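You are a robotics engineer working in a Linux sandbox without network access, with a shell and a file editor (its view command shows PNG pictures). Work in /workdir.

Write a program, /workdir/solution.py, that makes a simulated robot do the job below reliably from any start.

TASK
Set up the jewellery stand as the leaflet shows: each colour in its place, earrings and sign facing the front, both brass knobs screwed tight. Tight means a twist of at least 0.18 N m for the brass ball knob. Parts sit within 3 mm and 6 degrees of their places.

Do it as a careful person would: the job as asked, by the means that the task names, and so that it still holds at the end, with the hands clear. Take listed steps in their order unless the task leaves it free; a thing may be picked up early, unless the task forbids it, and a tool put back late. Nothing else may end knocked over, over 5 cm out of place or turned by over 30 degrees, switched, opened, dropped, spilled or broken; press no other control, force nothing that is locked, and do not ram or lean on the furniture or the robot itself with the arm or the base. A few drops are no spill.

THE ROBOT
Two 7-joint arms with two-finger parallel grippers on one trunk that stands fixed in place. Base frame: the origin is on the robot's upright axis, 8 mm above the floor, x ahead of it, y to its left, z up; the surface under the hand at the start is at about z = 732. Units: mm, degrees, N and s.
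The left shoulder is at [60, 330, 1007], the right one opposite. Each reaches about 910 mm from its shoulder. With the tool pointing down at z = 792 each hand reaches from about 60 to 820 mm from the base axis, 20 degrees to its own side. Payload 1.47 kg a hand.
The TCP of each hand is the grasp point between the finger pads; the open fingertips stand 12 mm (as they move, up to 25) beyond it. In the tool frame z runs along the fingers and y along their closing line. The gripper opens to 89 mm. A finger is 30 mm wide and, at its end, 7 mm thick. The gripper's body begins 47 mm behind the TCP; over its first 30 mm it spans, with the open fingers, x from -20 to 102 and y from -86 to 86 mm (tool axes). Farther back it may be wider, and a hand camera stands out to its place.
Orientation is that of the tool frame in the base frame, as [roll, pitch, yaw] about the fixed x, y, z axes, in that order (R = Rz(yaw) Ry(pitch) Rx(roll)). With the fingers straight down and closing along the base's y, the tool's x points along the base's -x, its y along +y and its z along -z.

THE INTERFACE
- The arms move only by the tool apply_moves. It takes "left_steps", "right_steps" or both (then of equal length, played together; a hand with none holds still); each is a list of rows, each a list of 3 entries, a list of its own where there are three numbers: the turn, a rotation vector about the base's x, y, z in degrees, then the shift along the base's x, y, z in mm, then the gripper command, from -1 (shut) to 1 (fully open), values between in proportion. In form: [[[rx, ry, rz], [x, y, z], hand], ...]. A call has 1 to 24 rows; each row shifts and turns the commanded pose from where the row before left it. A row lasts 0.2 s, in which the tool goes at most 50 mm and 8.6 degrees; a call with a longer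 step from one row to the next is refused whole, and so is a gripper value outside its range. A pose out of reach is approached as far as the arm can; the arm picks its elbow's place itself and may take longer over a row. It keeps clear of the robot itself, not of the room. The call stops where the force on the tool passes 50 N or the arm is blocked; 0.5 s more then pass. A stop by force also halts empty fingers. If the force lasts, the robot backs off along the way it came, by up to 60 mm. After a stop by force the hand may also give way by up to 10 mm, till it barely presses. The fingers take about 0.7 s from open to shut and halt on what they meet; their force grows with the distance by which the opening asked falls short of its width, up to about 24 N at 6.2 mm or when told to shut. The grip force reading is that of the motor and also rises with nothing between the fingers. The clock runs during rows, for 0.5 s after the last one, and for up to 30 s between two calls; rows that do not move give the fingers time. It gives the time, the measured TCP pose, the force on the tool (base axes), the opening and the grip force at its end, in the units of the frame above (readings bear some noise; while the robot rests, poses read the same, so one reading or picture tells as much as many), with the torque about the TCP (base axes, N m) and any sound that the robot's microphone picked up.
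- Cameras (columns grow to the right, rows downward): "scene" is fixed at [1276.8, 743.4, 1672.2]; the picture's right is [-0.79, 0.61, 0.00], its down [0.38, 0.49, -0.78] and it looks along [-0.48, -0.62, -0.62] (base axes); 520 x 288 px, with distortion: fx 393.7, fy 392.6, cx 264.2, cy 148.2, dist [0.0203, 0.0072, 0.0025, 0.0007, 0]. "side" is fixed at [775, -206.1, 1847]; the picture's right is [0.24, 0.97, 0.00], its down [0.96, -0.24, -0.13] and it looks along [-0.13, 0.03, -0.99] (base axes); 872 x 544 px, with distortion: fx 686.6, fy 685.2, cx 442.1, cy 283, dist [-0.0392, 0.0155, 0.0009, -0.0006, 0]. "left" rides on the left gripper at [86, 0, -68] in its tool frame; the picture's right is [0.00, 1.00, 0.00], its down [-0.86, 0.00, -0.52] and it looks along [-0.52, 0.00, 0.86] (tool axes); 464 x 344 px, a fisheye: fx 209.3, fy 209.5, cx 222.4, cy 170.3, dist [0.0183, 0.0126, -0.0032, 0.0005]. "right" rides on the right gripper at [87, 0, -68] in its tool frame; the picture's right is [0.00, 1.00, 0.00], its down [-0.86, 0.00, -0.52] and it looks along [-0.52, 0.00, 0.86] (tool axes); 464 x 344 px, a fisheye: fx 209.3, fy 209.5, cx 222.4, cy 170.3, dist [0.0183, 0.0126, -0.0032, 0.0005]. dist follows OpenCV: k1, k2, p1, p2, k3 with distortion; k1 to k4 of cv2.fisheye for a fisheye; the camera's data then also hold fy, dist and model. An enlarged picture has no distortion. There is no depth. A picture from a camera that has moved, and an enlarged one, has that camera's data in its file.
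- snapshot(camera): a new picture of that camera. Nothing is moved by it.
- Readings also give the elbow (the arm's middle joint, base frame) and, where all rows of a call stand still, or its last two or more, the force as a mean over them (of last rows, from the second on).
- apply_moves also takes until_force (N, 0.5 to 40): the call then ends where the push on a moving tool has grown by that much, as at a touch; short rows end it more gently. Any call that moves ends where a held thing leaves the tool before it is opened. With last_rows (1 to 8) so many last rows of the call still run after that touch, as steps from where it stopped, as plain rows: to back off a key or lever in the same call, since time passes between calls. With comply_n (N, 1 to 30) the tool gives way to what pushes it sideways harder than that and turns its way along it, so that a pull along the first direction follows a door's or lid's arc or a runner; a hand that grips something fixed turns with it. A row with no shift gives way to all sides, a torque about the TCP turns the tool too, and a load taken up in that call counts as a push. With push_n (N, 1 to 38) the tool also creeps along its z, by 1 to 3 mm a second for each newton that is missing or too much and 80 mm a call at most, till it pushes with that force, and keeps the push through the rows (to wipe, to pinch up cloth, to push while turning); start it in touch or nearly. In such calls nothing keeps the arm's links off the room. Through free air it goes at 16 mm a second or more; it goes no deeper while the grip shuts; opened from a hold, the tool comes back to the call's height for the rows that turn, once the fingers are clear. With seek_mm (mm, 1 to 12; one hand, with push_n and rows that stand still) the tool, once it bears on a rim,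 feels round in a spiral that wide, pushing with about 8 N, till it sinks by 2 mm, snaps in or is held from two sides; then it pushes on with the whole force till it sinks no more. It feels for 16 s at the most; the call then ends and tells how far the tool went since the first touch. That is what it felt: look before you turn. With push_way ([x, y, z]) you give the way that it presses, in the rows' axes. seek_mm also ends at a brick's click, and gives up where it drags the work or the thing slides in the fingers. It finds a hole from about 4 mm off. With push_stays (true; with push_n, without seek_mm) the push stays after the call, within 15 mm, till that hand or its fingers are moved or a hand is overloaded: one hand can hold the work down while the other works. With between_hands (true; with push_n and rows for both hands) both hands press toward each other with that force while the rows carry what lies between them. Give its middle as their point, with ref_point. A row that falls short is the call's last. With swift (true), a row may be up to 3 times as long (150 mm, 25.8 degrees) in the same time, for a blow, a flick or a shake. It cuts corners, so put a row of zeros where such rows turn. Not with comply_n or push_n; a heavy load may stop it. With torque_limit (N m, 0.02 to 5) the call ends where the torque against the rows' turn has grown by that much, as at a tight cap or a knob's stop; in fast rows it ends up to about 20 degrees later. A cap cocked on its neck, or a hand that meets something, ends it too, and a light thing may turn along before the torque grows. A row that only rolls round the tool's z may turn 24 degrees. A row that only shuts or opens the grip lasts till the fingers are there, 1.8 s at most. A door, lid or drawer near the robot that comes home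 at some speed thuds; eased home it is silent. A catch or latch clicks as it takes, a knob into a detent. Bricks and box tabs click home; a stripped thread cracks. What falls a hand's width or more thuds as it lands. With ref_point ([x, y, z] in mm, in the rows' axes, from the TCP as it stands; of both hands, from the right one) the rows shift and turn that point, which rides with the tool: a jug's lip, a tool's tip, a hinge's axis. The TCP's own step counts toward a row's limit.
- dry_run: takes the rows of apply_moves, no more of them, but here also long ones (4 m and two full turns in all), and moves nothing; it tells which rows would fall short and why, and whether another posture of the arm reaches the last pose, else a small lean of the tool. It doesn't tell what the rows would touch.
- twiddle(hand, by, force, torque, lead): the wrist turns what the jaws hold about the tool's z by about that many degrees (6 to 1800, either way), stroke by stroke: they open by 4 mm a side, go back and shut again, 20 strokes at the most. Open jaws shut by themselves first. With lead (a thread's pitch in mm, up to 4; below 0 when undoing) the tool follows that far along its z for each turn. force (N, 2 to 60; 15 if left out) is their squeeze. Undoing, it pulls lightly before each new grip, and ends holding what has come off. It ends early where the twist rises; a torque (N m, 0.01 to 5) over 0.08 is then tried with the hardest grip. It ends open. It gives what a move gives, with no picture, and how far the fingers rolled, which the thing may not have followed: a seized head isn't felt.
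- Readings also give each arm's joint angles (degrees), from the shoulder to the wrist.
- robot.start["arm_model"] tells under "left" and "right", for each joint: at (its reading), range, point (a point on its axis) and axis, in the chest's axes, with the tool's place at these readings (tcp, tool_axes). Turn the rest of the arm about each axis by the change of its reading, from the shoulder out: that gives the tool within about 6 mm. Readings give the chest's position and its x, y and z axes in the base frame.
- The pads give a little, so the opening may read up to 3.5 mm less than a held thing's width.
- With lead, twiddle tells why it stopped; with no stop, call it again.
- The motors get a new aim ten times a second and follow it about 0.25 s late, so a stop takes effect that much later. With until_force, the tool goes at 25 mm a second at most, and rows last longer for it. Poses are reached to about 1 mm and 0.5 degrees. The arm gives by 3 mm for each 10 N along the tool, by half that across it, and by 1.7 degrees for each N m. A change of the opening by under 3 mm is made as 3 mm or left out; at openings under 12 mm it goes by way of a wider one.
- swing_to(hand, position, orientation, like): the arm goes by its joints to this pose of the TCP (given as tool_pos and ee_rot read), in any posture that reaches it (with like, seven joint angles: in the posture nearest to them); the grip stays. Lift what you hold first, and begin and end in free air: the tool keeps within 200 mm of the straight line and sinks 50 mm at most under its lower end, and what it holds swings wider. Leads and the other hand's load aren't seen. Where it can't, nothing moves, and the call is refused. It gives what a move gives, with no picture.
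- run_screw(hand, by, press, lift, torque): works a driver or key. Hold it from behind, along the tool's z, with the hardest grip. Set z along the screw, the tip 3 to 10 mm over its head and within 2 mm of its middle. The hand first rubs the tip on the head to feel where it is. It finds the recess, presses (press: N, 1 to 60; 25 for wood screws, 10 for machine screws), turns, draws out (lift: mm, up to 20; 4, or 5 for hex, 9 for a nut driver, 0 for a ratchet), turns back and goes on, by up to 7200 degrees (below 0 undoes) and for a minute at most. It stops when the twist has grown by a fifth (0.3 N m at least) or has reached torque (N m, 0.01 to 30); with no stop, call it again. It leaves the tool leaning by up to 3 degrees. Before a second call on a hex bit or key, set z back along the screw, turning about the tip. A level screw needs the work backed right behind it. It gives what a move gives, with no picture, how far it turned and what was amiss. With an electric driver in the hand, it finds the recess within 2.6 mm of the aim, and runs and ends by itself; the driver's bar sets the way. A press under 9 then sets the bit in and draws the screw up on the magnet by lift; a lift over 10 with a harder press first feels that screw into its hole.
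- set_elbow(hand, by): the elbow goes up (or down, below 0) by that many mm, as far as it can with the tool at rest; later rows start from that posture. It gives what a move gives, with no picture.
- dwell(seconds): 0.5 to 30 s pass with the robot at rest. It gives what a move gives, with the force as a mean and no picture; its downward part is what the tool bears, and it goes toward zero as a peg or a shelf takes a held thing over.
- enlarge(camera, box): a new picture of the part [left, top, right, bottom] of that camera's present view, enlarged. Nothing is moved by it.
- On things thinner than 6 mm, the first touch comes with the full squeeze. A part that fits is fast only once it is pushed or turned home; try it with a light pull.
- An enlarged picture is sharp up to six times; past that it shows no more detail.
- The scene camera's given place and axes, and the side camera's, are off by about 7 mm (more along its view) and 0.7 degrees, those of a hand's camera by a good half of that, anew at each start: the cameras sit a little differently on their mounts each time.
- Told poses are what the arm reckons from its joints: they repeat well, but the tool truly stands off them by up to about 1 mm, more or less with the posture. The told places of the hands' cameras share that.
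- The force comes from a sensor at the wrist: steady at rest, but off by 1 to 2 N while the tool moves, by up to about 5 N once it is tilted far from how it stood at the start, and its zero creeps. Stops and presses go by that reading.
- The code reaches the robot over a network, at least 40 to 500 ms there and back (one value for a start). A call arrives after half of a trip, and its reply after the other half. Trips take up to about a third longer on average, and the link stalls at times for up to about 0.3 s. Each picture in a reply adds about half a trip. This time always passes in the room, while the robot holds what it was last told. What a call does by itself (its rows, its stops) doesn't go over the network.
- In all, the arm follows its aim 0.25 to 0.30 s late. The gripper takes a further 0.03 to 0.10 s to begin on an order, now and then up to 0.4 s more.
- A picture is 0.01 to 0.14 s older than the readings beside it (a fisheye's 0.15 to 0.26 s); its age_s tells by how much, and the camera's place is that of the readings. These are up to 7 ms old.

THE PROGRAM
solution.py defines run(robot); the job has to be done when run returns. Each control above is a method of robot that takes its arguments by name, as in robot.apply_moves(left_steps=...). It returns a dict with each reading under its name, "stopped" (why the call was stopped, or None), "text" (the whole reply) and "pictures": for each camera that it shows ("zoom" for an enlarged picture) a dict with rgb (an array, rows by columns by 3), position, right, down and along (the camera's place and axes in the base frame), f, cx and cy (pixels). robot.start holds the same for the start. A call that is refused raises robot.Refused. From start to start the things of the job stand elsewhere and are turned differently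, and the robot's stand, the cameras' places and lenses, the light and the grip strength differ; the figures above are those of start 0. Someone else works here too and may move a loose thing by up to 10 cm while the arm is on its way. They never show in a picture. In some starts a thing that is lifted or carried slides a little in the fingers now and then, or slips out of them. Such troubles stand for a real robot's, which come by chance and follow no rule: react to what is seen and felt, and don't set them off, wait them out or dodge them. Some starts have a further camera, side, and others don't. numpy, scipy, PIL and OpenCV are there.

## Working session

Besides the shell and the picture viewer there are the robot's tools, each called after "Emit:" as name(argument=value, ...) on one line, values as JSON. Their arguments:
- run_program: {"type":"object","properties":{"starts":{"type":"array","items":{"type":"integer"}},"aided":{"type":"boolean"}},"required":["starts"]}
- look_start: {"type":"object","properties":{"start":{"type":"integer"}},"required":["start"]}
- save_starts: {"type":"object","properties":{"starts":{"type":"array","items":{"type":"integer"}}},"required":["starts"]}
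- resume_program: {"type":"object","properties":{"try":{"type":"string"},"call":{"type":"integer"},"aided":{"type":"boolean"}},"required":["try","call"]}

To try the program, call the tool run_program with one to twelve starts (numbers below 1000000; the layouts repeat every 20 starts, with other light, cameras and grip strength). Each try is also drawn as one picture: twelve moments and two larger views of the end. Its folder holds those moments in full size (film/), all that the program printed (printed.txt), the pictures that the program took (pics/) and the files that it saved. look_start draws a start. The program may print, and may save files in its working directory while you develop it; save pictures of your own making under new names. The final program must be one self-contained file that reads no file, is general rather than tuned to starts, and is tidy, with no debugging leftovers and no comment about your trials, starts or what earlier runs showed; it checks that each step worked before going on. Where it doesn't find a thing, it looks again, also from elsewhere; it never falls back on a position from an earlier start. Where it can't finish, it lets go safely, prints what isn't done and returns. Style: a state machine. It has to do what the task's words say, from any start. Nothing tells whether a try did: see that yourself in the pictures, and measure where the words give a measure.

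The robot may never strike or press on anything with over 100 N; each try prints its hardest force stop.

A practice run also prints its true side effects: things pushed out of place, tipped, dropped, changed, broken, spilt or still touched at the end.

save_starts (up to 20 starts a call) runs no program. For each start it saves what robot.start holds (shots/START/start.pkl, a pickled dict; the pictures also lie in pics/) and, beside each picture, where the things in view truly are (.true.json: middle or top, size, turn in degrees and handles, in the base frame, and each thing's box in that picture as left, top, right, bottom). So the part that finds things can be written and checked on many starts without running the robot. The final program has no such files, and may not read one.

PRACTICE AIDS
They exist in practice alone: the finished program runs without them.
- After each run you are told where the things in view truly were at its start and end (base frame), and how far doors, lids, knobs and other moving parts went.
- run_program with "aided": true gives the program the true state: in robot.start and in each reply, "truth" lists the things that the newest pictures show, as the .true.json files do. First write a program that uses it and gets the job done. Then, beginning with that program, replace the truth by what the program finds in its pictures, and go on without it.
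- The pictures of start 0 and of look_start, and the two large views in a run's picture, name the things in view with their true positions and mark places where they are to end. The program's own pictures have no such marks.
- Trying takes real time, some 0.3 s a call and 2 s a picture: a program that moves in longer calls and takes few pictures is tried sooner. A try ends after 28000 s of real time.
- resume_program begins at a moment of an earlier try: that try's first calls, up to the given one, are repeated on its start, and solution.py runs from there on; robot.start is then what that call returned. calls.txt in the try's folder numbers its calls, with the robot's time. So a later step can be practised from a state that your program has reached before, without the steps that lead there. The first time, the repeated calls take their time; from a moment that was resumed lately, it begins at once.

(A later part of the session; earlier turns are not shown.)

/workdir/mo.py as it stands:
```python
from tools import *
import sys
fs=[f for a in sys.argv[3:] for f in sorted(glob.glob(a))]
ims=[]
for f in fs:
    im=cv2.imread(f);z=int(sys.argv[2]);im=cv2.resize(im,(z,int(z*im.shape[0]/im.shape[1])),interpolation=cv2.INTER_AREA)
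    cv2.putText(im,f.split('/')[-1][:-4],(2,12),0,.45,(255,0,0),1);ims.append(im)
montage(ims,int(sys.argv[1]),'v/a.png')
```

View /workdir/runs/036_start74/film.png

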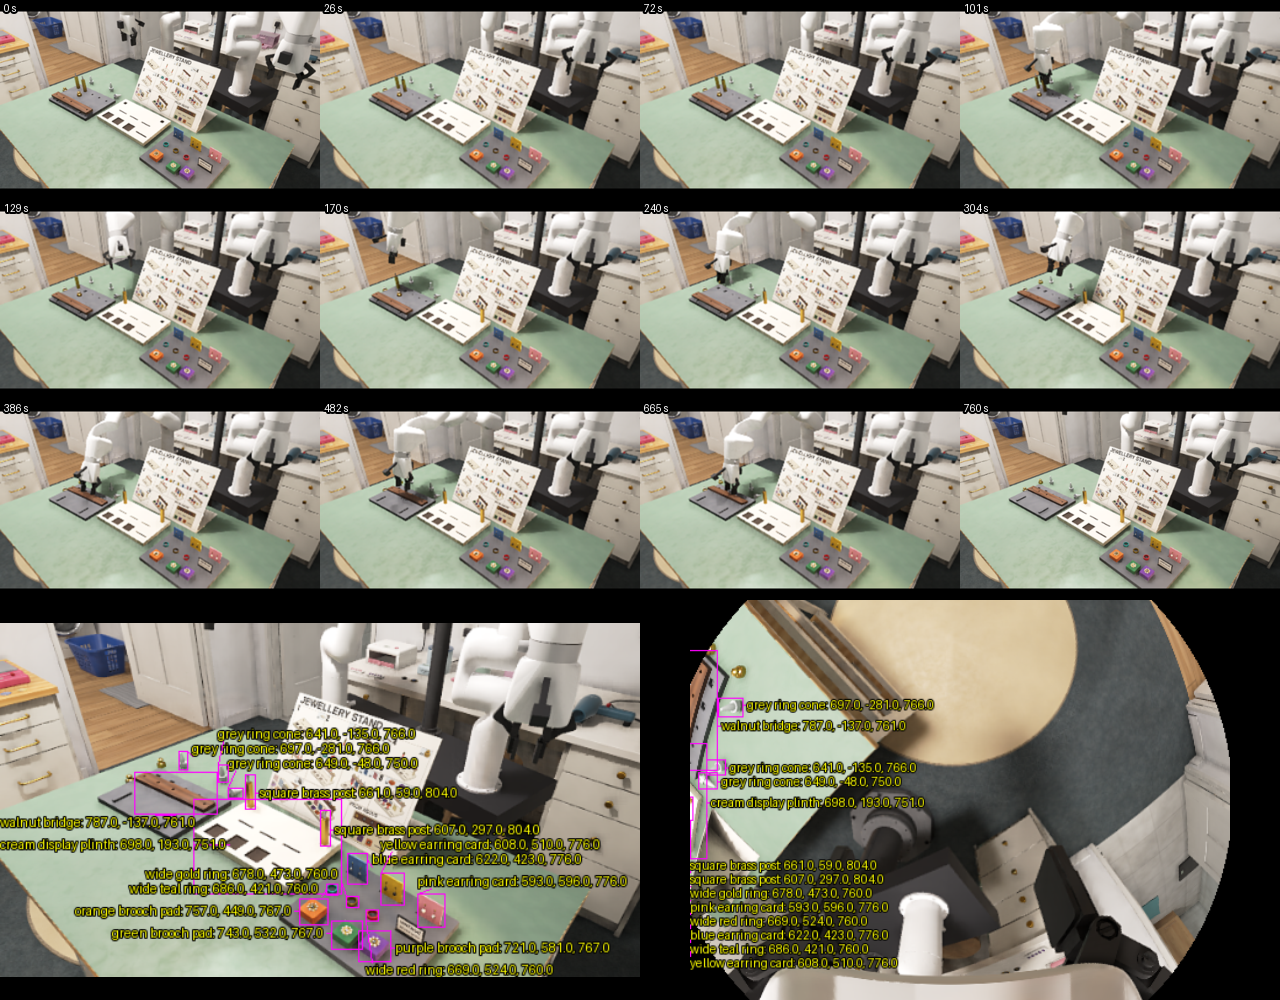

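```bash
cd /workdir && python3 mo.py 3 420 runs/036_start74/o0130* runs/036_start74/o0142* runs/036_start74/o0174* runs/036_start74/o0191* runs/036_start74/o0193* runs/036_start74/o0196* && grep -A3 'plan_bridge0 right' runs/036_start74/log.txt | head -30 | cut -c1-150
```

```text
127 plan_bridge0 right cost 3.0 drag [ 781.9 -135.7  755.4] lean 40/40 tilt 1 60 60 1s
   press [ 0.7  0.  -0.7] [0.3 0.4 5. ]
135 drag_bridge0 0s
144 locate_bridge0 walnut bridge [ 841.5 -119.4  766. ] tilt 10 [60.6 16.5  4.7] 3s
144 plan_bridge0 right cost 1.3 drag [ 802.6 -132.4  760.1] lean 28/28 tilt 10 60 60 1s
   press [ 0.7  0.5 -4.7] [0.4 0.5 4.5]
151 drag_bridge0 0s
160 locate_bridge0 walnut bridge [ 836.  -121.8  765.3] tilt 10 [34.4 10.9 -0.7] 3s
160 plan_bridge0 right cost 1.6 drag [ 785.3 -137.1  758.8] lean 24/24 tilt 10 60 60 1s
   press [ 0.4  0.1 -4.2] [0.  0.3 4.5]
167 drag_bridge0 0s
176 locate_bridge0 walnut bridge [ 832.1 -122.8  761.1] tilt 0 [46.8 14.4 -3.8] 3s
176 plan_bridge0 right cost 2.2 drag [ 757.  -143.8  755.1] lean 24/24 tilt 0 60 60 1s
   press [ 0.7  0.2 -0.9] [0.2 0.5 4.3]
184 drag_bridge0 0s
193 locate_bridge0 walnut bridge [ 787.3 -136.7  761. ] tilt 0 [30.3  7.1 -0.1] 3s
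193 plan_bridge0 right cost 1.3 drag [ 747.  -148.6  755. ] lean 12/12 tilt 0 60 60 1s
   press [ 0.7  0.4 -0.9] [ 0.4 -0.1  5.1]
200 drag_bridge0 0s
209 locate_bridge0 walnut bridge [ 787.2 -136.7  761.2] tilt 0 [40.2 11.8  0.2] 3s
209 plan_bridge0 right cost 1.3 drag [ 746.8 -148.7  755.2] lean 12/12 tilt 0 60 60 1s
   press [ 0.5  0.3 -1.5] [-0.1  0.   5. ]
216 drag_bridge0 0s
225 locate_bridge0 walnut bridge [ 787.1 -136.9  761.1] tilt 0 [40.2 11.8 -0.1] 3s
225 plan_bridge0 right cost 1.3 drag [ 746.8 -148.8  755.1] lean 12/12 tilt 0 60 60 1s
   press [ 0.6  0.2 -1.3] [0.3 0.1 5.1]
232 drag_bridge0 0s
241 locate_bridge0 walnut bridge [ 786.9 -137.   761.3] tilt 1 [40.  11.8  0.2] 3s
241 plan_bridge0 right cost 1.3 drag [ 746.5 -148.9  755.3] lean 12/12 tilt 1 60 60 1s
   press [ 0.8  0.  -1.8] [1.1 0.3 4.7]
```

View /workdir/v/a.png

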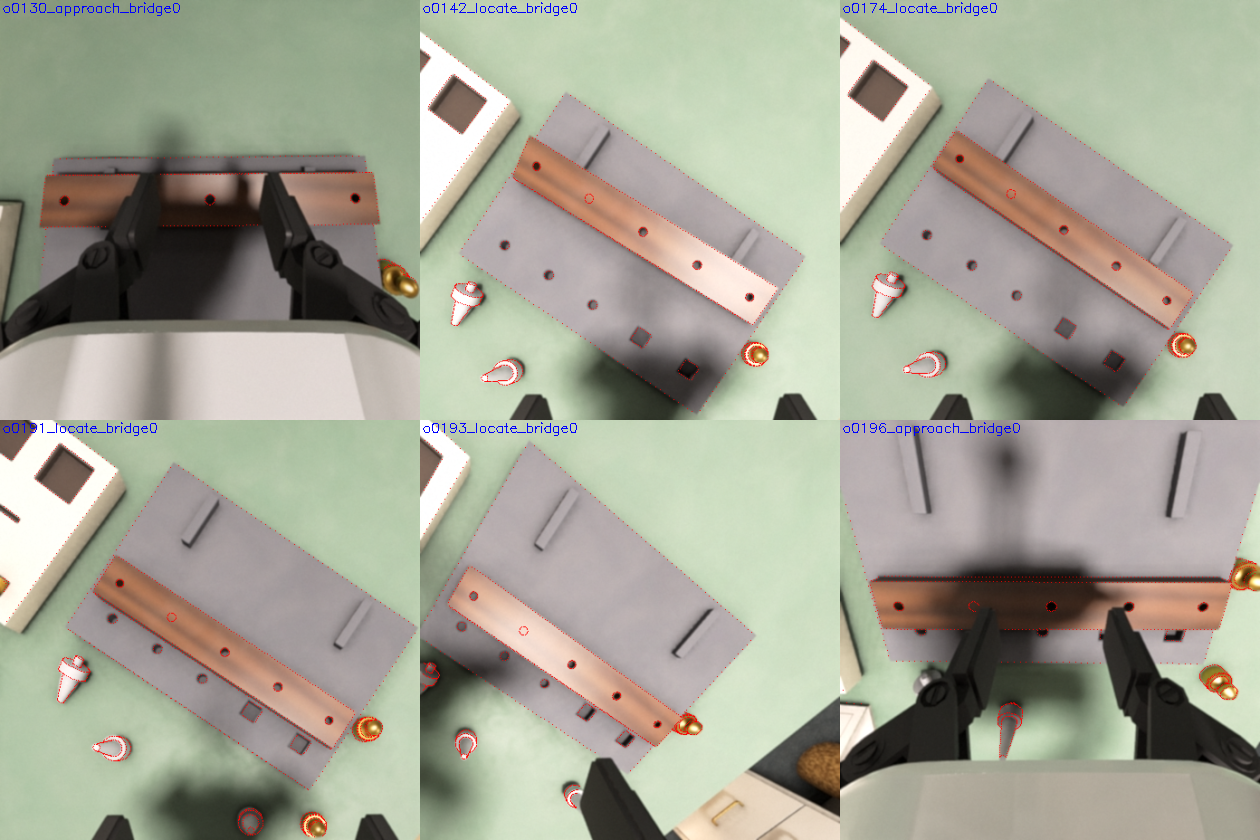

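```bash
cd /workdir && cat src/45_hand.py src/40_arm.py
```

```text
# ---------------------------------------------------------------------------
# The hands: moving, gripping and looking
# ---------------------------------------------------------------------------

ROWS_PER_CALL, SETTLING_ROWS = 24, 3
HIGH = 1130.0


class Setback(Exception):
    """A step has not worked out; the job goes on from a fresh look."""


def pointing_down(point, azimuth, lean=0.0):
    """A tool pose with the camera's side toward the azimuth, and the fingers leaning that way."""
    return shift(*point) @ turn(azimuth * Z) @ turn(-lean * Y) @ turn(180 * X)


def straight(start, end, step=30.0):
    """The poses on a straight line, without the first, at most step mm apart."""
    count = int(max(norm(end[:3, 3] - start[:3, 3]) / step, norm(turn_between(start, end)) / 6)) + 1
    return [blend(start, end, share) for share in np.arange(1, count + 1) / count]


class Link:
    """The robot, with its latest readings."""

    def __init__(self, robot):
        self.robot, self.readings = robot, dict(robot.start)

    def call(self, name, **arguments):
        try:
            reply = getattr(self.robot, name)(**arguments)
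        except self.robot.Refused as refusal:
            raise Setback(f"{name} was refused: {refusal}") from refusal
        self.readings.update(reply)
        return reply


class Hand:
    def __init__(self, link, scene, side):
        self.link, self.scene, self.side, self.sign = link, scene, side, 1 if side == "left" else -1
        self.arm = Arm(link.readings, side)
        shot = link.readings["pictures"].get(side) or link.call("snapshot", camera=side)["pictures"][side]
        self.camera = Camera(shot, self.tool)
        self.rest = pointing_down([400, 600 * self.sign, HIGH - 60], 30 * self.sign, 5)
        self.other = None
        self.aim, self.command = self.tool, 1.0
        self.held, self.grip, self.width = None, None, 0.0

    def reading(self, name):
        return np.array(self.link.readings[f"{self.side}_{name}"], float)

    @property
    def tool(self):
        pose = shift(*self.reading("tool_pos"))
        pose[:3, :3] = Rotation.from_euler("xyz", self.reading("ee_rot"), degrees=True).as_matrix()
        return pose

    @property
    def opening(self):
        return float(np.clip(self.reading("grip_width"), 0, OPEN))

    @property
    def weight(self):
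        return -self.reading("force")[2]

    def call(self, name, **arguments):
        reply = self.link.call(name, **arguments)
        if self.held:
            self.held.pose = self.tool @ self.grip
        if name not in ("snapshot", "enlarge"):
            self.aim = self.tool
        return reply

    def move(self, path, **options):
        """Go through a list of poses, one in each row. Returns why the robot stopped short, or None."""
        rows = [[turn_between(a, b).tolist(), (b - a)[:3, 3].tolist(), self.command]
                for a, b in zip([self.aim, *path], path)]
        for first in range(0, len(rows), ROWS_PER_CALL):
            steps = {f"{self.side}_steps": rows[first:first + ROWS_PER_CALL]}
            stopped = self.call("apply_moves", **steps, **options)["stopped"]
            if self.held and (self.opening < 0.4 * self.width or "left the tool" in (stopped or "")):
                lost, self.held = self.held, None
                lost.pose = shift(z=-self.scene.gap_below(lost.shape, lost.pose)) @ lost.pose
                raise Setback(f"the {lost} has slipped out of the fingers")
            if stopped:
                return stopped
        if "push_n" not in options and norm((path[-1] - self.tool)[:3, 3]) < 2:
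            self.aim = blend(path[-1], self.tool, 0.5)  # The joints stick a little, so a reading is only half believed.
        return None

    def go(self, path):
        """Move through free air."""
        stopped = self.move(path)
        if stopped:
            raise Setback(f"the {self.side} arm was stopped: {stopped}")

    def lower_to(self, tool):
        """Come straight down to a pose, feeling for anything in the way. Returns the height that is left."""
        top = max(0, (self.aim - tool)[2, 3])
        heights = [z for z in (*range(302, 13, -8), 8, 4, 1.5, 0, 0) if z <= top]
        self.move(straight(self.aim, shift(z=heights[0]) @ tool) + [shift(z=z) @ tool for z in heights[1:]], until_force=5)
        return (self.tool - tool)[2, 3]

    def twist(self, axis_point):
        """The torque (N m) with which the fingers turn something clockwise about an upright axis."""
        return self.reading("wrist_torque")[2] + np.cross(self.tool[:3, 3] - axis_point, self.reading("force"))[2] / 1000

    def press(self, depth, force):
        """Sink by about a depth until the tool bears down with a force, giving way to the sides."""
        self.move([self.aim] * min(ROWS_PER_CALL, int(8 + depth / 2.5)), push_n=force, push_way=[0, 0, -1], comply_n=1)

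    def slide(self, path, force):
        """Go along a level path while bearing down with a force."""
        self.move(path, push_n=force, push_way=[0, 0, -1])

    def rise(self, height):
        start = self.aim
        self.go([shift(z=min(z, height)) @ start for z in (2, 6, *np.arange(14, height + 12 * SETTLING_ROWS, 12))])

    def open(self, width):
        """Bring the fingers to an opening; whatever they hold is let go."""
        command = float(np.clip(2 * width / OPEN - 1, -1, 1))
        if abs(command - self.command) > 0.02:
            self.command, self.held = command, None
            self.go([self.aim] * 2)

    def shut(self, width):
        """Shut the fingers. Returns whether they have met something of about that width."""
        self.open(0)
        return max(0.3 * width, width - 4) < self.opening < width + 4

    def pinch(self, part, width):
        """Take hold of a part. Returns whether that has worked."""
        if self.shut(width):
            grip = inverse(self.tool) @ part.pose
            self.held, self.width = part, self.opening
            self.grip = shift(y=-apply(grip, part.shape.middle * Z)[1]) @ grip
        return self.held is not None

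    def regrip(self, picture):
        """Measure how the held part sits in the fingers. Returns whether it has slid."""
        part, tool, solids = self.held, self.tool, self.scene.solids(self.held)

        def fitted(tilt, reach, spreads):
            def pose_of(values):
                return tool @ shift(*values[:3]) @ turn(values[3:] + tilt * Y, 15 * Z) @ self.grip

            return pose_of(adjust([(picture, part.shape, pose_of, solids)], spreads, reach))

        def evidence(pose):
            """Only edges that run across the picture speak for a slide, and a long slide needs more of them."""
            matches, normals = edge_matches(picture, part.shape, pose, solids)
            way = norm(apply(pose, part.shape.cloud) - apply(snug, part.shape.cloud)).max()
            belief = np.interp(way, [0, 1.5, 30], [1, 0.75, 0.35])
            return belief * matches.sum() / max(len(matches), 1) * (matches @ normals[:, 1] ** 2)

        snug = fitted(0, 2.5, [0.3, 0.3, 0.3, 1, 0.15, 1])
        slid = [fitted(tilt, reach, [6, 1, 6, 1, 8, 1]) for tilt in both_ways((8, 16, 26)) for reach in (4, 10)]
        pose = max([snug, *slid], key=evidence)
        moved = norm(apply(pose, part.shape.middle) - part.middle) > 3 or angle(pose[:3, 2], part.pose[:3, 2]) > 4
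        part.pose, self.grip = pose, inverse(tool) @ pose
        return moved

    def withdraw(self):
        """Set down whatever the hand holds, let go, and rise clear."""
        if self.held:
            self.lower_to(shift(z=-max(0, self.scene.gap_below(self.held.shape, self.held.pose))) @ self.aim)
        if self.command < -0.9 and self.opening > 1:
            self.open(self.opening + 12)
        self.held = None
        if self.room(self.tool, self.opening) < 10:
            self.rise(HOVER)

    def room(self, tool, opening, *but):
        """The gap between the scene and the hand, with what it holds, at a pose."""
        gap = self.scene.room(hand_shape(round(opening)), tool, self.held, *but)
        return min(gap, self.scene.room(self.held.shape, tool @ self.grip, self.held)) if self.held else gap

    def passable(self, path, caution):
        """Whether the arm can follow a path and keeps clear of the scene, the more so the greater the caution."""
        postures = self.arm.follow(self.reading("joint angles"), path)
        if postures is None:
            return False
        middles, radii = self.arm.balls(np.vstack([self.reading("joint angles"), postures]))
        gaps = self.scene.room_for_balls(middles, radii, self.held)
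        if gaps.min() < min(5.0, gaps[0] - 1):
            return False
        poses = [self.tool, *path]
        ends = [(pose[:3, 3], self.room(pose, self.opening)) for pose in (poses[0], poses[-1])]
        for pose in (pose for a, b in zip(poses, path) for pose in straight(a, b, 14.0)):
            needed = min(9 * caution, *(gap - 1 + 0.15 * caution ** 2 * norm(pose[:3, 3] - end) for end, gap in ends))
            if self.room(pose, self.opening) < needed:
                return False
        return True

    def routes(self, goal):
        """Paths to a pose, the lowest first: straight up, across as the joints go, and straight down."""
        start = self.tool
        if norm((goal - start)[:3, 3]) < 80 and norm(turn_between(start, goal)) < 25:
            yield straight(start, goal)
        for level in min(start[2, 3], goal[2, 3]) + np.array([0, 20, 45, 75, 110, 150, 200, 260, 330]):
            tops = []
            for end in (start, goal):
                inward = unit((self.arm.shoulder - end[:3, 3]) * [1, 1, 0])
                options = [shift(*(by * inward + max(0, level - end[2, 3]) * Z)) @ end for by in (0, 10, 25, 50, 100, 170)]
                postures, strains = self.arm.postures(options)
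                tops.append(postures[np.argmax(strains < np.inf)])
            across = self.arm.forward(np.linspace(*tops, 200))[0]
            length = np.cumsum([max(norm((b - a)[:3, 3]) / (32 if self.held else 42), norm(turn_between(a, b)) / 6.5)
                                for a, b in zip(across, across[1:])])
            steps = np.flatnonzero(np.diff(np.floor(length), prepend=0))
            yield straight(start, across[0]) + list(across[steps]) + [across[-1]] + straight(across[-1], goal)

    def try_travel(self, goal):
        """Go to a pose if there is a clear path to it. Returns whether there was one."""
        if goal is not self.rest:
            self.other.park()
        for _ in range(2):
            for caution, path in itertools.product((1.0, 0.3), self.routes(goal)):
                if self.passable(path, caution):
                    self.go(path + [goal] * SETTLING_ROWS)
                    return True
            self.call("set_elbow", hand=self.side, by=150)
        return False

    def travel(self, goal):
        if not self.try_travel(goal):
            raise Setback(f"the {self.side} arm finds no clear way")

    def park(self):
        if norm((self.rest - self.tool)[:3, 3]) > 30:
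            self.travel(self.rest)

    def unfold(self):
        """From any posture: rise above everything on the table, and swing to the place of rest."""
        self.move(straight(self.tool, shift(z=max(0, HIGH - self.tool[2, 3])) @ self.tool))
        above = shift(z=HIGH - self.rest[2, 3]) @ self.rest
        self.call("swing_to", hand=self.side, position=above[:3, 3].tolist(),
                  orientation=Rotation.from_matrix(above[:3, :3]).as_euler("xyz", degrees=True).tolist(),
                  like=self.arm.postures(above)[0][0].tolist())

    def snapshot(self):
        return Picture(self.call("snapshot", camera=self.side)["pictures"][self.side], self.camera, self.opening)

    def zoom(self, point, radius):
        """An enlarged picture of what lies within a radius of a point."""
        wide, seen = self.camera.wide, apply(inverse(self.tool @ self.camera.mount), point)
        half = np.clip(wide.shot["f"] * np.arctan(radius / norm(seen)), 24, 0.4 * wide.size.min())
        middle = np.clip(wide.lens(seen), half, wide.size - half)
        reply = self.call("enlarge", camera=self.side, box=[*(middle - half).tolist(), *(middle + half).tolist()])
        return Picture(reply["pictures"]["zoom"], self.camera, self.opening)

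    def viewpoints(self, point, distance, earlier=(), *but):
        """Poses from which the camera sees a point from another side than the earlier pictures, the best first."""
        azimuth = heading(point - self.arm.shoulder)
        sides = np.array([turn(bearing * Z)[:3, :3] @ turn(slant * Y)[:3, 2]
                          for slant in (8, 20, 32, 45) for bearing in range(0, 360, 30)])
        targets = point + np.vstack([circle(8, 6, 6), [[0, 0, 6]]])
        tools, costs = [], []
        for side in sides:
            eye = point + distance * side
            hidden = np.any([shape.hides(apply(inverse(pose), targets), apply(inverse(pose), eye))
                             for shape, pose in self.scene.solids(*but)], axis=0).mean()
            cost = (8 * hidden + abs(angle(side, Z) - 24) / 15
                    + sum(max(0, 32 - angle(side, picture.eye - point)) / 5 for picture in earlier))
            for twist, lean in itertools.product((-70, -35, 0, 35, 70), (0, 15, 30, 45)):
                tool = pointing_down(eye, azimuth + twist, lean) @ shift(*-self.camera.mount[:3, 3])
                off_centre = angle((tool @ self.camera.mount)[:3, :3] @ [0, -0.15, 1], -side)
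                if off_centre < 24:
                    tools.append(tool)
                    costs.append(cost + (off_centre / 18) ** 2 + norm(turn_between(self.tool, tool)) / 150)
        postures, strains = self.arm.postures(tools)
        costs = np.where(self.scene.room_for_balls(*self.arm.balls(postures)) > 25, costs + strains, np.inf)
        for index in np.argsort(costs)[:np.isfinite(costs).sum()]:
            if tools[index][2, 3] > self.scene.table + 90 and self.room(tools[index], OPEN) >= 12:
                yield tools[index]
# ---------------------------------------------------------------------------
# The arms: where they reach, and how much room they need
# ---------------------------------------------------------------------------

EASY_POSTURE = np.array([0.0, 30, 0, 100, 0, 60, 0])
LONGEST_STRETCH = 641.0


class Arm:
    """The kinematics of an arm. Its methods take and give whole stacks of postures and poses."""

    def __init__(self, start, side):
        model, chest = start["arm_model"][side], shift(*start["chest position"])
        chest[:3, :3] = np.transpose(start["chest axes"])
        self.at, self.range = np.array(model["at"]), np.array(model["range"])
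        self.points, self.axes = apply(chest, model["point"]), unit(model["axis"] @ chest[:3, :3].T)
        self.tool = shift(*apply(chest, model["tcp"]))
        self.tool[:3, :3] = Rotation.from_matrix(chest[:3, :3] @ np.transpose(model["tool_axes"])).as_matrix()
        self.shoulder = self.points[1]
        self.crosses = [np.cross(np.eye(3), axis) for axis in self.axes]

    def forward(self, joints):
        """The tool's poses, and a point and the direction of each joint's axis."""
        angles = np.radians(joints - self.at)[..., None, None]
        rotation, offset, points, axes = np.tile(np.eye(3), (len(joints), 1, 1)), 0, [], []
        for i, cross in enumerate(self.crosses):
            points.append(rotation @ self.points[i] + offset)
            axes.append(rotation @ self.axes[i])
            step = np.sin(angles[:, i]) * cross + (1 - np.cos(angles[:, i])) * (cross @ cross)
            rotation = rotation + rotation @ step
            offset = points[-1] - rotation @ self.points[i]
        tools = np.tile(np.eye(4), (len(joints), 1, 1))
        tools[:, :3, :3], tools[:, :3, 3] = rotation, offset
        return tools @ self.tool, np.stack(points, 1), np.stack(axes, 1)

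    def approach(self, joints, tools, rounds, moving=np.ones(7)):
        """The postures that come nearest to the poses by the least motion, and by how far they miss them."""
        for _ in range(rounds + 1):
            reached, points, axes = self.forward(joints)
            turns = Rotation.from_matrix(tools[:, :3, :3] @ reached[:, :3, :3].transpose(0, 2, 1)).as_rotvec()
            errors = np.c_[(tools - reached)[:, :3, 3] / 1000, turns]
            slopes = np.dstack([np.cross(axes, reached[:, None, :3, 3] - points) / 1000, axes]) * moving[:, None]
            pull = np.linalg.solve(slopes.transpose(0, 2, 1) @ slopes + 2e-5 * np.eye(6), errors[..., None])
            steps = np.degrees(slopes @ pull)[..., 0]
            steps *= np.minimum(1, 25 / np.maximum(np.abs(steps).max(1, keepdims=True), 1e-9))
            joints = np.clip(joints + steps, self.range[:, 0] + 6, self.range[:, 1] - 6)
            joints[:, 3] = np.minimum(joints[:, 3], 152)
        return joints, norm(errors * [1000, 1000, 1000, 200, 200, 200])

    def postures(self, tools, any_wrist=False):
        """Postures with the elbow up for these poses, and the strain of each: infinite if it is out of reach."""
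        tools = np.reshape(tools, (-1, 4, 4))
        joints = np.tile(EASY_POSTURE, (len(tools), 1))
        out = tools[:, :3, 3] - 247 * tools[:, :3, 2] - self.shoulder
        joints[:, 0] = np.degrees(np.arctan2(out[:, 1], out[:, 0])) * np.sign(self.axes[0, 2])
        easy, _, axes = self.forward(joints)
        relative = easy[:, :3, :3].transpose(0, 2, 1) @ tools[:, :3, :3]
        roll = np.arctan2(relative[:, 1, 0] - relative[:, 0, 1], relative[:, 0, 0] + relative[:, 1, 1])
        joints[:, 6] = np.degrees(roll) * np.sign((axes[:, 6] * easy[:, :3, 2]).sum(1))
        joints, missed = self.approach(joints, tools, 9, np.arange(7) != 2)
        stretch = norm(self.forward(joints)[1][:, 4] - self.shoulder)
        strain = ((np.maximum(stretch - 600, 0) / 30) ** 2 + (joints[:, 6] / 130) ** 2 + (joints[:, 4] / 70) ** 4
                  + (np.maximum(30 - joints[:, 5], 0) / 15) ** 2)
        easy_wrist = (joints[:, 5] > 8) & (np.abs(joints[:, [4, 6]]) < [100, 160]).all(1)
        strain[~easy_wrist] = 10 if any_wrist else np.inf
        return joints, np.where((missed < 0.5) & (stretch < LONGEST_STRETCH), strain, np.inf)

    def follow(self, joints, path):
        """The postures that the arm takes along a path of poses, or None if it cannot keep to it."""
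        postures = [np.array([joints], float)]
        for tool in path:
            posture, missed = self.approach(postures[-1], tool[None], 2)
            if missed[0] > 1.5:
                return None
            postures.append(posture)
        return np.vstack(postures[1:])

    def balls(self, joints):
        """The middles of balls that cover the arm down to the gripper, for each posture, and their radii."""
        tools, points, axes = self.forward(np.reshape(joints, (-1, 7)))
        shoulder, upper, elbow, wrist = points[:, 1:5].transpose(1, 0, 2)
        back = unit(axes[:, 4] * ((elbow - wrist) * axes[:, 4]).sum(1, keepdims=True))
        elbow_out, wrist_out = (axes[:, i] * np.sign(self.shoulder[1]) for i in (3, 5))
        sag = 4 * unit(elbow - wrist - 342 * back)
        flange, crown = (tools[:, :3, 3] - behind * tools[:, :3, 2] for behind in (170, 290))
        links = [(shoulder, upper, 48, 12), (elbow - 30 * elbow_out, elbow + 80 * elbow_out, 46, 6),
                 (elbow + 55 * elbow_out, wrist + 200 * back + sag, 42, 9),
                 (elbow + 80 * elbow_out, wrist + 260 * back + 75 * elbow_out, 44, 5),
                 (wrist + 260 * back + sag, wrist + 130 * back + sag, 44, 7), (wrist + 110 * back + sag, wrist, 42, 6),
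                 (wrist + 130 * back + 25 * wrist_out, wrist + 30 * back + 70 * wrist_out, 40, 6),
                 (wrist - 20 * wrist_out, wrist + 72 * wrist_out, 41, 5), (crown, flange, 46, 6),
                 (wrist, flange, 44, 5)]
        middles = np.concatenate([np.linspace(a, b, count, axis=1) for a, b, _, count in links], axis=1)
        return middles, np.concatenate([np.full(count, radius) for *_, radius, count in links])
```

```bash
cd /workdir && for f in runs/0{1[5-9],2?,3?}_*/log.txt; do grep -A3 'plan_bridge0.* drag' $f | grep -v 'press\|drag_br\|^--' | sed 's/plan_bridge0//; s/locate_bridge0 walnut bridge//; s/cost [0-9.]* drag//; s/ 60 60 [0-9]*s//' | paste - - | head -6 | sed "s|^|${f:5:12} |" | cut -c1-170; done; sed -n 1,214p src/20_kit.py
```

```text
025_start26/ 232  right  [ 769.3 -345.7  752.5] lean 20/20 tilt 1	   fit on_approach bridge [-0.1  0.7 -0.  -0.   0.   0. ] sup [69.] free [-0.3  0.2 -0.7 -0.5  1.   0.1]
025_start26/ 245  right  [ 725.7 -351.5  759.6] lean 12/12 tilt 20	   fit on_approach bridge [ 1.2  1.3  0.  -0.   0.  -0.2] sup [66.] free [-0.8 -0.5 -1.3 -0.5  2.2  0.1
025_start26/ 258  right  [ 775.7 -343.1  752.4] lean 8/8 tilt 0	   fit on_approach bridge [ 0.4  0.6 -0.   0.  -0.  -0. ] sup [71.] free [-0.4 -0.2 -0.9 -0.3  0.1  0.1]
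035_start61/ 168  right  [ 764.3 -278.   750.7] lean 16/16 tilt 0	180  [ 789.3 -273.2  761.3] tilt 14 [26.4  5.   4.8] 2s
035_start61/ 180  right  [ 689.6 -286.7  755.5] lean 8/8 tilt 14	193  [ 735.2 -279.8  756.7] tilt 1 [45.7  6.9 -4.7] 2s
035_start62/ 131  right  [ 738.4 -500.2  753.8] lean 12/12 tilt 0	143  [ 747.  -501.4  764.2] tilt 12 [ 9.8 -1.5  4.6] 3s
035_start62/ 143  right  [ 660.7 -480.4  758.4] lean 4/4 tilt 12	156  [ 696.7 -490.4  760.1] tilt 1 [ 36.  -10.   -4.2] 2s
035_start63/ 149  right  [ 794.1 -293.   751.5] lean 28/28 tilt 0	162  [ 834.7 -283.9  763.7] tilt 16 [42.2  9.6  6.5] 2s
035_start63/ 162  right  [ 737.9 -310.3  758. ] lean 20/20 tilt 16	175  [ 827.6 -286.   761.9] tilt 14 [91.1 24.7 -1.9] 2s
035_start63/ 175  right  [ 730.  -310.1  756.1] lean 16/16 tilt 14	188  [ 818.6 -288.3  757.1] tilt 0 [88.6 21.8 -5. ] 2s
035_start63/ 188  right  [ 777.8 -298.4  751.1] lean 16/16 tilt 0	200  [ 777.9 -298.6  757.6] tilt 1 [-0.1 -0.2  0.5] 2s
035_start66/ 155  right  [ 769.1 -345.2  765.1] lean 20/20 tilt 0	168  [ 812.2 -338.   777.5] tilt 18 [45.   7.5  6.7] 2s
035_start66/ 168  right  [ 701.3 -354.   771.8] lean 12/12 tilt 18	181  [ 797.4 -340.1  771.1] tilt 0 [96.2 14.  -6.7] 2s
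035_start66/ 181  right  [ 767.8 -344.3  765.1] lean 12/12 tilt 0	193  [ 768.  -344.2  771.4] tilt 1 [0.4 0.2 0.3] 2s
036_start73/ 148  right  [ 737.6 -183.9  764.2] lean 12/12 tilt 0	160  [ 745.7 -182.7  774.5] tilt 12 [9.3 1.4 4.5] 2s
036_start73/ 160  right  [ 645.9 -196.8  768.7] lean 4/4 tilt 12	177  [ 694.9 -189.2  772. ] tilt 1 [49.1  7.7 -2.7] 3s
036_start74/ 127  right  [ 781.9 -135.7  755.4] lean 40/40 tilt 1	144  [ 841.5 -119.4  766. ] tilt 10 [60.6 16.5  4.7] 3s
036_start74/ 144  right  [ 802.6 -132.4  760.1] lean 28/28 tilt 10	160  [ 836.  -121.8  765.3] tilt 10 [34.4 10.9 -0.7] 3s
036_start74/ 160  right  [ 785.3 -137.1  758.8] lean 24/24 tilt 10	176  [ 832.1 -122.8  761.1] tilt 0 [46.8 14.4 -3.8] 3s
036_start74/ 176  right  [ 757.  -143.8  755.1] lean 24/24 tilt 0	193  [ 787.3 -136.7  761. ] tilt 0 [30.3  7.1 -0.1] 3s
036_start74/ 193  right  [ 747.  -148.6  755. ] lean 12/12 tilt 0	209  [ 787.2 -136.7  761.2] tilt 0 [40.2 11.8  0.2] 3s
036_start74/ 209  right  [ 746.8 -148.7  755.2] lean 12/12 tilt 0	225  [ 787.1 -136.9  761.1] tilt 0 [40.2 11.8 -0.1] 3s
036_start75/ 127  right  [ 760.6 -279.6  747.9] lean 16/16 tilt 0	143  [ 787.8 -278.   759.2] tilt 15 [28.7  1.7  5.4] 4s
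036_start75/ 143  right  [ 687.7 -287.8  753.4] lean 8/8 tilt 15	160  [ 729.9 -285.6  754.9] tilt 3 [41.8  2.1 -4.4] 3s
036_start79/ 127  right  [ 745.2 -374.5  766. ] lean 12/12 tilt 1	139  [ 754.6 -374.3  776.2] tilt 13 [10.6  0.3  4.4] 1s
036_start79/ 139  right  [ 654.3 -383.5  770.4] lean 0/0 tilt 13	156  [ 701.7 -378.7  772.7] tilt 2 [47.2  4.7 -3.6] 3s
# ---------------------------------------------------------------------------
# The kit. In each thing's own frame x is its front and z = 0 its underside.
# ---------------------------------------------------------------------------

OPEN = 88.9
NOMINAL_TABLE = 738.0
PLINTH_TOP, TRAY_TOP, RAIL_TOP = 24.0, 16.0, 24.0
POST_FLOOR, SLOT_FLOOR, POCKET_FLOOR, TRAY_POST_FLOOR, TRAY_SLOT_FLOOR = 9.5, 11.0, 18.0, 4.0, 5.0
POST_SHOULDER, POST_HEIGHT, BRIDGE_THICKNESS, PEG, COLLAR_TOP = 86.3, 106.6, 12.0, 9.0, 20.0
KNOB_WIDTH, THREAD_TURNS = 25, 6
POST_X, POST_YS = -66.0, (-122.0, 122.0)
CONE_YS = (-62.0, 0.0, 62.0)
SLOT_X, SLOT_YS = -4.0, (-75.0, 0.0, 75.0)
FRONT_X, POCKET_YS, SIGN_Y = 60.0, (-110.0, -40.0, 30.0), 106.0
TRAY_POST_YS, TRAY_CONE_YS = (-116.0, -56.0), (5.0, 60.0, 115.0)
TRAY_SLOT_X, TRAY_SLOT_YS = -74.8, (-88.0, 0.0, 88.0)

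# The leaflet's colours, from left to right as seen from the front.
LEAFLET_COLOURS = {
    "ring": ("gold", "red", "teal"),
    "card": ("pink", "blue", "yellow"),
    "pad": ("green", "purple", "orange"),
}

# Hue, its tolerance, and the range of saturation, in light that makes the trays neutral.
COLOURS = {
    "gold": (44, 14, 0.22, 1.1), "walnut": (23, 10, 0.22, 0.62), "orange": (25, 10, 0.55, 1.1),
    "yellow": (48, 12, 0.4, 1.1), "green": (132, 16, 0.3, 1.1), "teal": (176, 18, 0.1, 1.1),
    "blue": (213, 16, 0.16, 1.1), "purple": (274, 20, 0.22, 1.1), "pink": (355, 20, 0.11, 0.5),
    "red": (359, 10, 0.33, 1.1), "grey": (0, 999, -1, 0.1), "black": (0, 999, -1, 0.3),
    "cream": (0, 999, -1, 0.16),
}


def finger_tip(opening):
    """How far the fingertips stand beyond the TCP; their links swing out as they close."""
    return np.sqrt(55.0 ** 2 - (opening / 2 - 9.0) ** 2) - 29.9


@functools.lru_cache(maxsize=None)
def hand_shape(opening, whole=True):
    """The gripper in the tool frame: the whole of it, or only what its own camera sees."""
    shape, tip, half = Shape(), finger_tip(opening), opening / 2
    knuckle = np.interp(opening, [0, 45, OPEN], [53, 73, 87])
    profile = [(15.7, -40), (15.7, -3), (14.8, -0.9), (12.7, 0)]
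    for side in (-1, 1):
        shape.piece([[sign * x, side * (half + y), tip + z] for x, z in profile for sign in (-1, 1) for y in (0, 7)])
        shape.box((-7.5, 7.5), (side * (half + 6), side * (half + 14)), (tip - 40, tip - 6), edges=False)
        shape.box((-15, 15), (side * (half + 2), side * (half + 19)), (tip - 56, tip - 38), edges=False)
        shape.box((-10, 10), (side * (half + 10), side * (half + 35)), (tip - 75, tip - 50), edges=False)
        shape.box((-7, 7), (side * 30, side * knuckle), (-90, tip - 60), edges=False)
    shape.box((-24, 24), (-53, 53), (-85, -47), edges=False).box((-37, 37), (-51, 51), (-150, -85), edges=False)
    if whole:
        shape.box((-58, -30), (-20, 20), (-122, -76), edges=False).box((37, 75), (-6, 6), (-125, -88), edges=False)
        shape.box((74, 110), (-14, 14), (-96, -60), edges=False)
    return shape


def finger_shape(opening):
    """The fingers with the edges that they show to the hand camera."""
    shape, tip, half = Shape(1.0), finger_tip(opening), opening / 2 + 0.1
    for side in (-1, 1):
        shape.box((-14, 14), (side * (half + 1), side * (half + 6)), (tip - 30, tip - 2), edges=False)
        shape.line([-15.1, side * half, tip - 32], [-15.1, side * half, tip - 4.5])
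        shape.line([-12, side * half, tip - 0.8], [12, side * half, tip - 0.8])
        shape.line([15.6, side * (half + 7), tip - 18], [15.6, side * (half + 7), tip - 4.5])
        shape.line([14.7, side * (half + 2.5), tip - 0.9], [14.7, side * (half + 6.5), tip - 0.9], 0.4)
        shape.line([7.5, side * (half + 14), tip - 28], [7.5, side * (half + 14), tip - 12])
    return shape


def plinth_shape():
    shape = Shape(2.5).box((-95, 95), (-150, 150), (0, PLINTH_TOP), edges=False)
    shape.oblong(0, 0, PLINTH_TOP, 190, 300, 5.0).oblong(FRONT_X, SIGN_Y, PLINTH_TOP, 6.1, 61.1)
    for x, ys, size in ((POST_X, POST_YS, (16.5, 16.5)), (SLOT_X, SLOT_YS, (5.5, 53)), (FRONT_X, POCKET_YS, (43, 43))):
        for y in ys:
            shape.oblong(x, y, PLINTH_TOP, *size)
    return shape


def leaflet_shape():
    """The leaning sheet, with its origin in the middle of its lower edge, and the prop behind it."""
    rounding = 2 * unit([way for way in itertools.product((-1, 0, 1), repeat=3) if any(way)])
    sheet = np.vstack([rounding + [-2, y, z] for y in (-208, 208) for z in (2, 298)])
    shape = Shape(8.0).piece(apply(turn(-30 * Y), sheet))
    shape.loop(apply(turn(-30 * Y), [[0, -210, 3], [0, 210, 3], [0, 210, 300], [0, -210, 300]]))
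    return shape.piece([[x, y, z] for x, z in ((-6, 0), (-200, 0), (-200, 5), (-135, 215)) for y in (-205, 205)])


def bridge_shape():
    shape = Shape(1.2).box((-21, 21), (-140, 140), (0, BRIDGE_THICKNESS), spacing=3.0)
    for radius, ys in ((3.85, POST_YS), (4.2, CONE_YS)):
        for y in ys:
            shape.rim(radius, BRIDGE_THICKNESS, y=y)
    return shape


def knob_shape():
    shape = Shape(1.5).lathe((12.65, 0.4), (12.65, 11), (12, 12), rims=(0, 1, 2)).lathe((9, 12), (5, 14), rims=(0,))
    return shape.lathe((5, 14), (5, 17), rims=()).lathe((5, 17), (8, 20), (8, 24), (4.5, 27.2), (1, 29.5), rims=(1, 2))


def ring_shape():
    shape, outer, inner = Shape(1.5), circle(11.65, 0, 16), circle(9.35, 0, 16)
    for i in range(16):
        wall = np.array([outer[i - 1], outer[i], inner[i - 1], inner[i]])
        shape.piece(np.vstack([wall, wall + 7.6 * Z]))
    shape.rounds.append(((11.65, 0.5), (11.65, 7.5)))
    return shape.rim(11.65, 0.55).rim(11.65, 7.6).rim(9.15, 0).rim(9.15, 8.45)


def plate_shape(thickness, width, height):
    """An upright plate. Its short edges weigh more, since only they show where it ends when it is seen edge-on."""
    shape = Shape(2.0).box((-thickness / 2, thickness / 2), (-width / 2, width / 2), (0, height))
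    for y, z in itertools.product((-width / 2, width / 2), (0, height)):
        shape.line([-0.6, y, z], [0.6, y, z], 0.12)
    return shape


def card_shape():
    shape = plate_shape(2.4, 50, 64)
    for y in (-11, 11):
        shape.ball([4.75, y, 30.8], 3.5).ball([2.6, y, 45.3], 1.6)
    return shape.trimmed([4.75], (-12, -10, 10, 12), (27.4, 34.2))


def pad_shape():
    shape = Shape(2.0).box((-19.9, 19.9), (-19.9, 19.9), (0, 15.7)).rim(3.8, 18.8)
    shape.piece(np.vstack([circle(10.5, 15.7, 8), circle(9, 17.5, 8)]))
    for middle in circle(8.55, 19.5, 4):
        shape.ball(middle, 2.15)
    return shape.trimmed((-5, 0, 5), (-4, 4), [17.6])


def sign_shape():
    shape = plate_shape(3, 58, 52).loop([[1.5, -26, 17], [1.5, 26, 17], [1.5, 26, 49], [1.5, -26, 49]])
    return shape.trimmed([1.5], (-22, 0, 22), (20, 32, 46))


def frame_tray_shape():
    shape = Shape(2.5).box((-100, 100), (-150, 150), (0, TRAY_TOP), spacing=6.0)
    for y in TRAY_CONE_YS:
        shape.rim(4.6, TRAY_TOP, POST_X, y)
    for y in TRAY_POST_YS:
        shape.oblong(POST_X, y, TRAY_TOP, 16.5, 16.5)
    for y in (-90, 90):
        shape.box((35, 89), (y - 5, y + 5), (TRAY_TOP, RAIL_TOP), edges=False)
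    return shape


def jewellery_tray_shape():
    shape = Shape(4.0).box((-110, 110), (-135, 135), (0, TRAY_TOP), spacing=6.0)
    for y in TRAY_SLOT_YS:
        shape.oblong(TRAY_SLOT_X, y, TRAY_TOP, 3.4, 54.4)
    return shape


SHAPES = {
    "plinth": plinth_shape(),
    "leaflet": leaflet_shape(),
    "frame tray": frame_tray_shape(),
    "jewellery tray": jewellery_tray_shape(),
    "post": Shape(1.2).box((-6.9, 6.9), (-6.9, 6.9), (0, POST_SHOULDER), spacing=2.5)
                      .lathe((3, POST_SHOULDER), (3, POST_HEIGHT)),
    "bridge": bridge_shape(),
    "knob": knob_shape(),
    "cone": Shape(1.5).lathe((12.5, PEG), (12.5, COLLAR_TOP)).lathe((8.25, COLLAR_TOP), (3, 53))
                      .lathe((3.8, 0.5), (3.8, PEG)),
    "ring": ring_shape(),
    "card": card_shape(),
    "pad": pad_shape(),
    "sign": sign_shape(),
}
BOARDS = ("plinth", "frame tray", "jewellery tray")

# The turn about its own z after which a part looks the same; 0 for round parts.
SYMMETRY = {"post": 90, "bridge": 180, "knob": 0, "cone": 0, "ring": 0, "card": 360, "pad": 90, "sign": 360}

# The ways in which a loose part rests: its tilt about its own y, and the turn after which that looks the same.
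RESTS = {
    "post": ((0, 90), (90, 360)),
    "bridge": ((0, 180), (90, 180)),
    "knob": ((0, 0), (90, 360), (112, 360)),
    "cone": ((0, 0), (106, 360)),
    "ring": ((0, 0), (90, 180)),
    "card": ((-90, 360), (101, 360), (78, 360)),
    "pad": ((0, 90), (90, 360), (180, 90)),
    "sign": ((-90, 360), (90, 360)),
}
STANDING, SLOTTED = ("knob", "ring", "pad"), ("card", "sign")
SLOT_PLAY = 6.0  # The angle by which a card or the sign can lean in its slot.

# Where the plinth and the trays hold parts: the board, and the place in its frame.
BRIDGE_TOP = POST_FLOOR + POST_SHOULDER + BRIDGE_THICKNESS
PLACES = {
    "post": [(POST_X, y, POST_FLOOR) for y in POST_YS],
    "bridge": [(POST_X, 0, POST_FLOOR + POST_SHOULDER)],
    "knob": [(POST_X, y, BRIDGE_TOP) for y in POST_YS],
    "cone": [(POST_X, y, BRIDGE_TOP - PEG) for y in CONE_YS],
    "ring": [(POST_X, y, BRIDGE_TOP - PEG + COLLAR_TOP) for y in CONE_YS],
    "card": [(SLOT_X, y, SLOT_FLOOR) for y in SLOT_YS],
    "pad": [(FRONT_X, y, POCKET_FLOOR) for y in POCKET_YS],
    "sign": [(FRONT_X, SIGN_Y, SLOT_FLOOR)],
}
# What each part is set on or into, how far above its place it begins to engage, and from where on it counts as home.
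FITS = {"post": ("plinth", 14, 4), "bridge": ("plinth", 21, 4), "knob": ("post", 9, 6.3), "cone": ("bridge", PEG, 3.5),
        "ring": ("cone", 33, 6), "card": ("plinth", 13, 6), "pad": ("plinth", 5, 2.5), "sign": ("plinth", 13, 6)}
TRAY_SEATS = {
    "post": [(POST_X, y, TRAY_POST_FLOOR) for y in TRAY_POST_YS],
    "bridge": [(62, 0, RAIL_TOP)],
    "cone": [(POST_X, y, TRAY_TOP - PEG) for y in TRAY_CONE_YS + TRAY_POST_YS],
    "card": [(TRAY_SLOT_X, y, TRAY_SLOT_FLOOR) for y in TRAY_SLOT_YS],
    "sign": [(-12, 86, TRAY_SLOT_FLOOR)],
}
```

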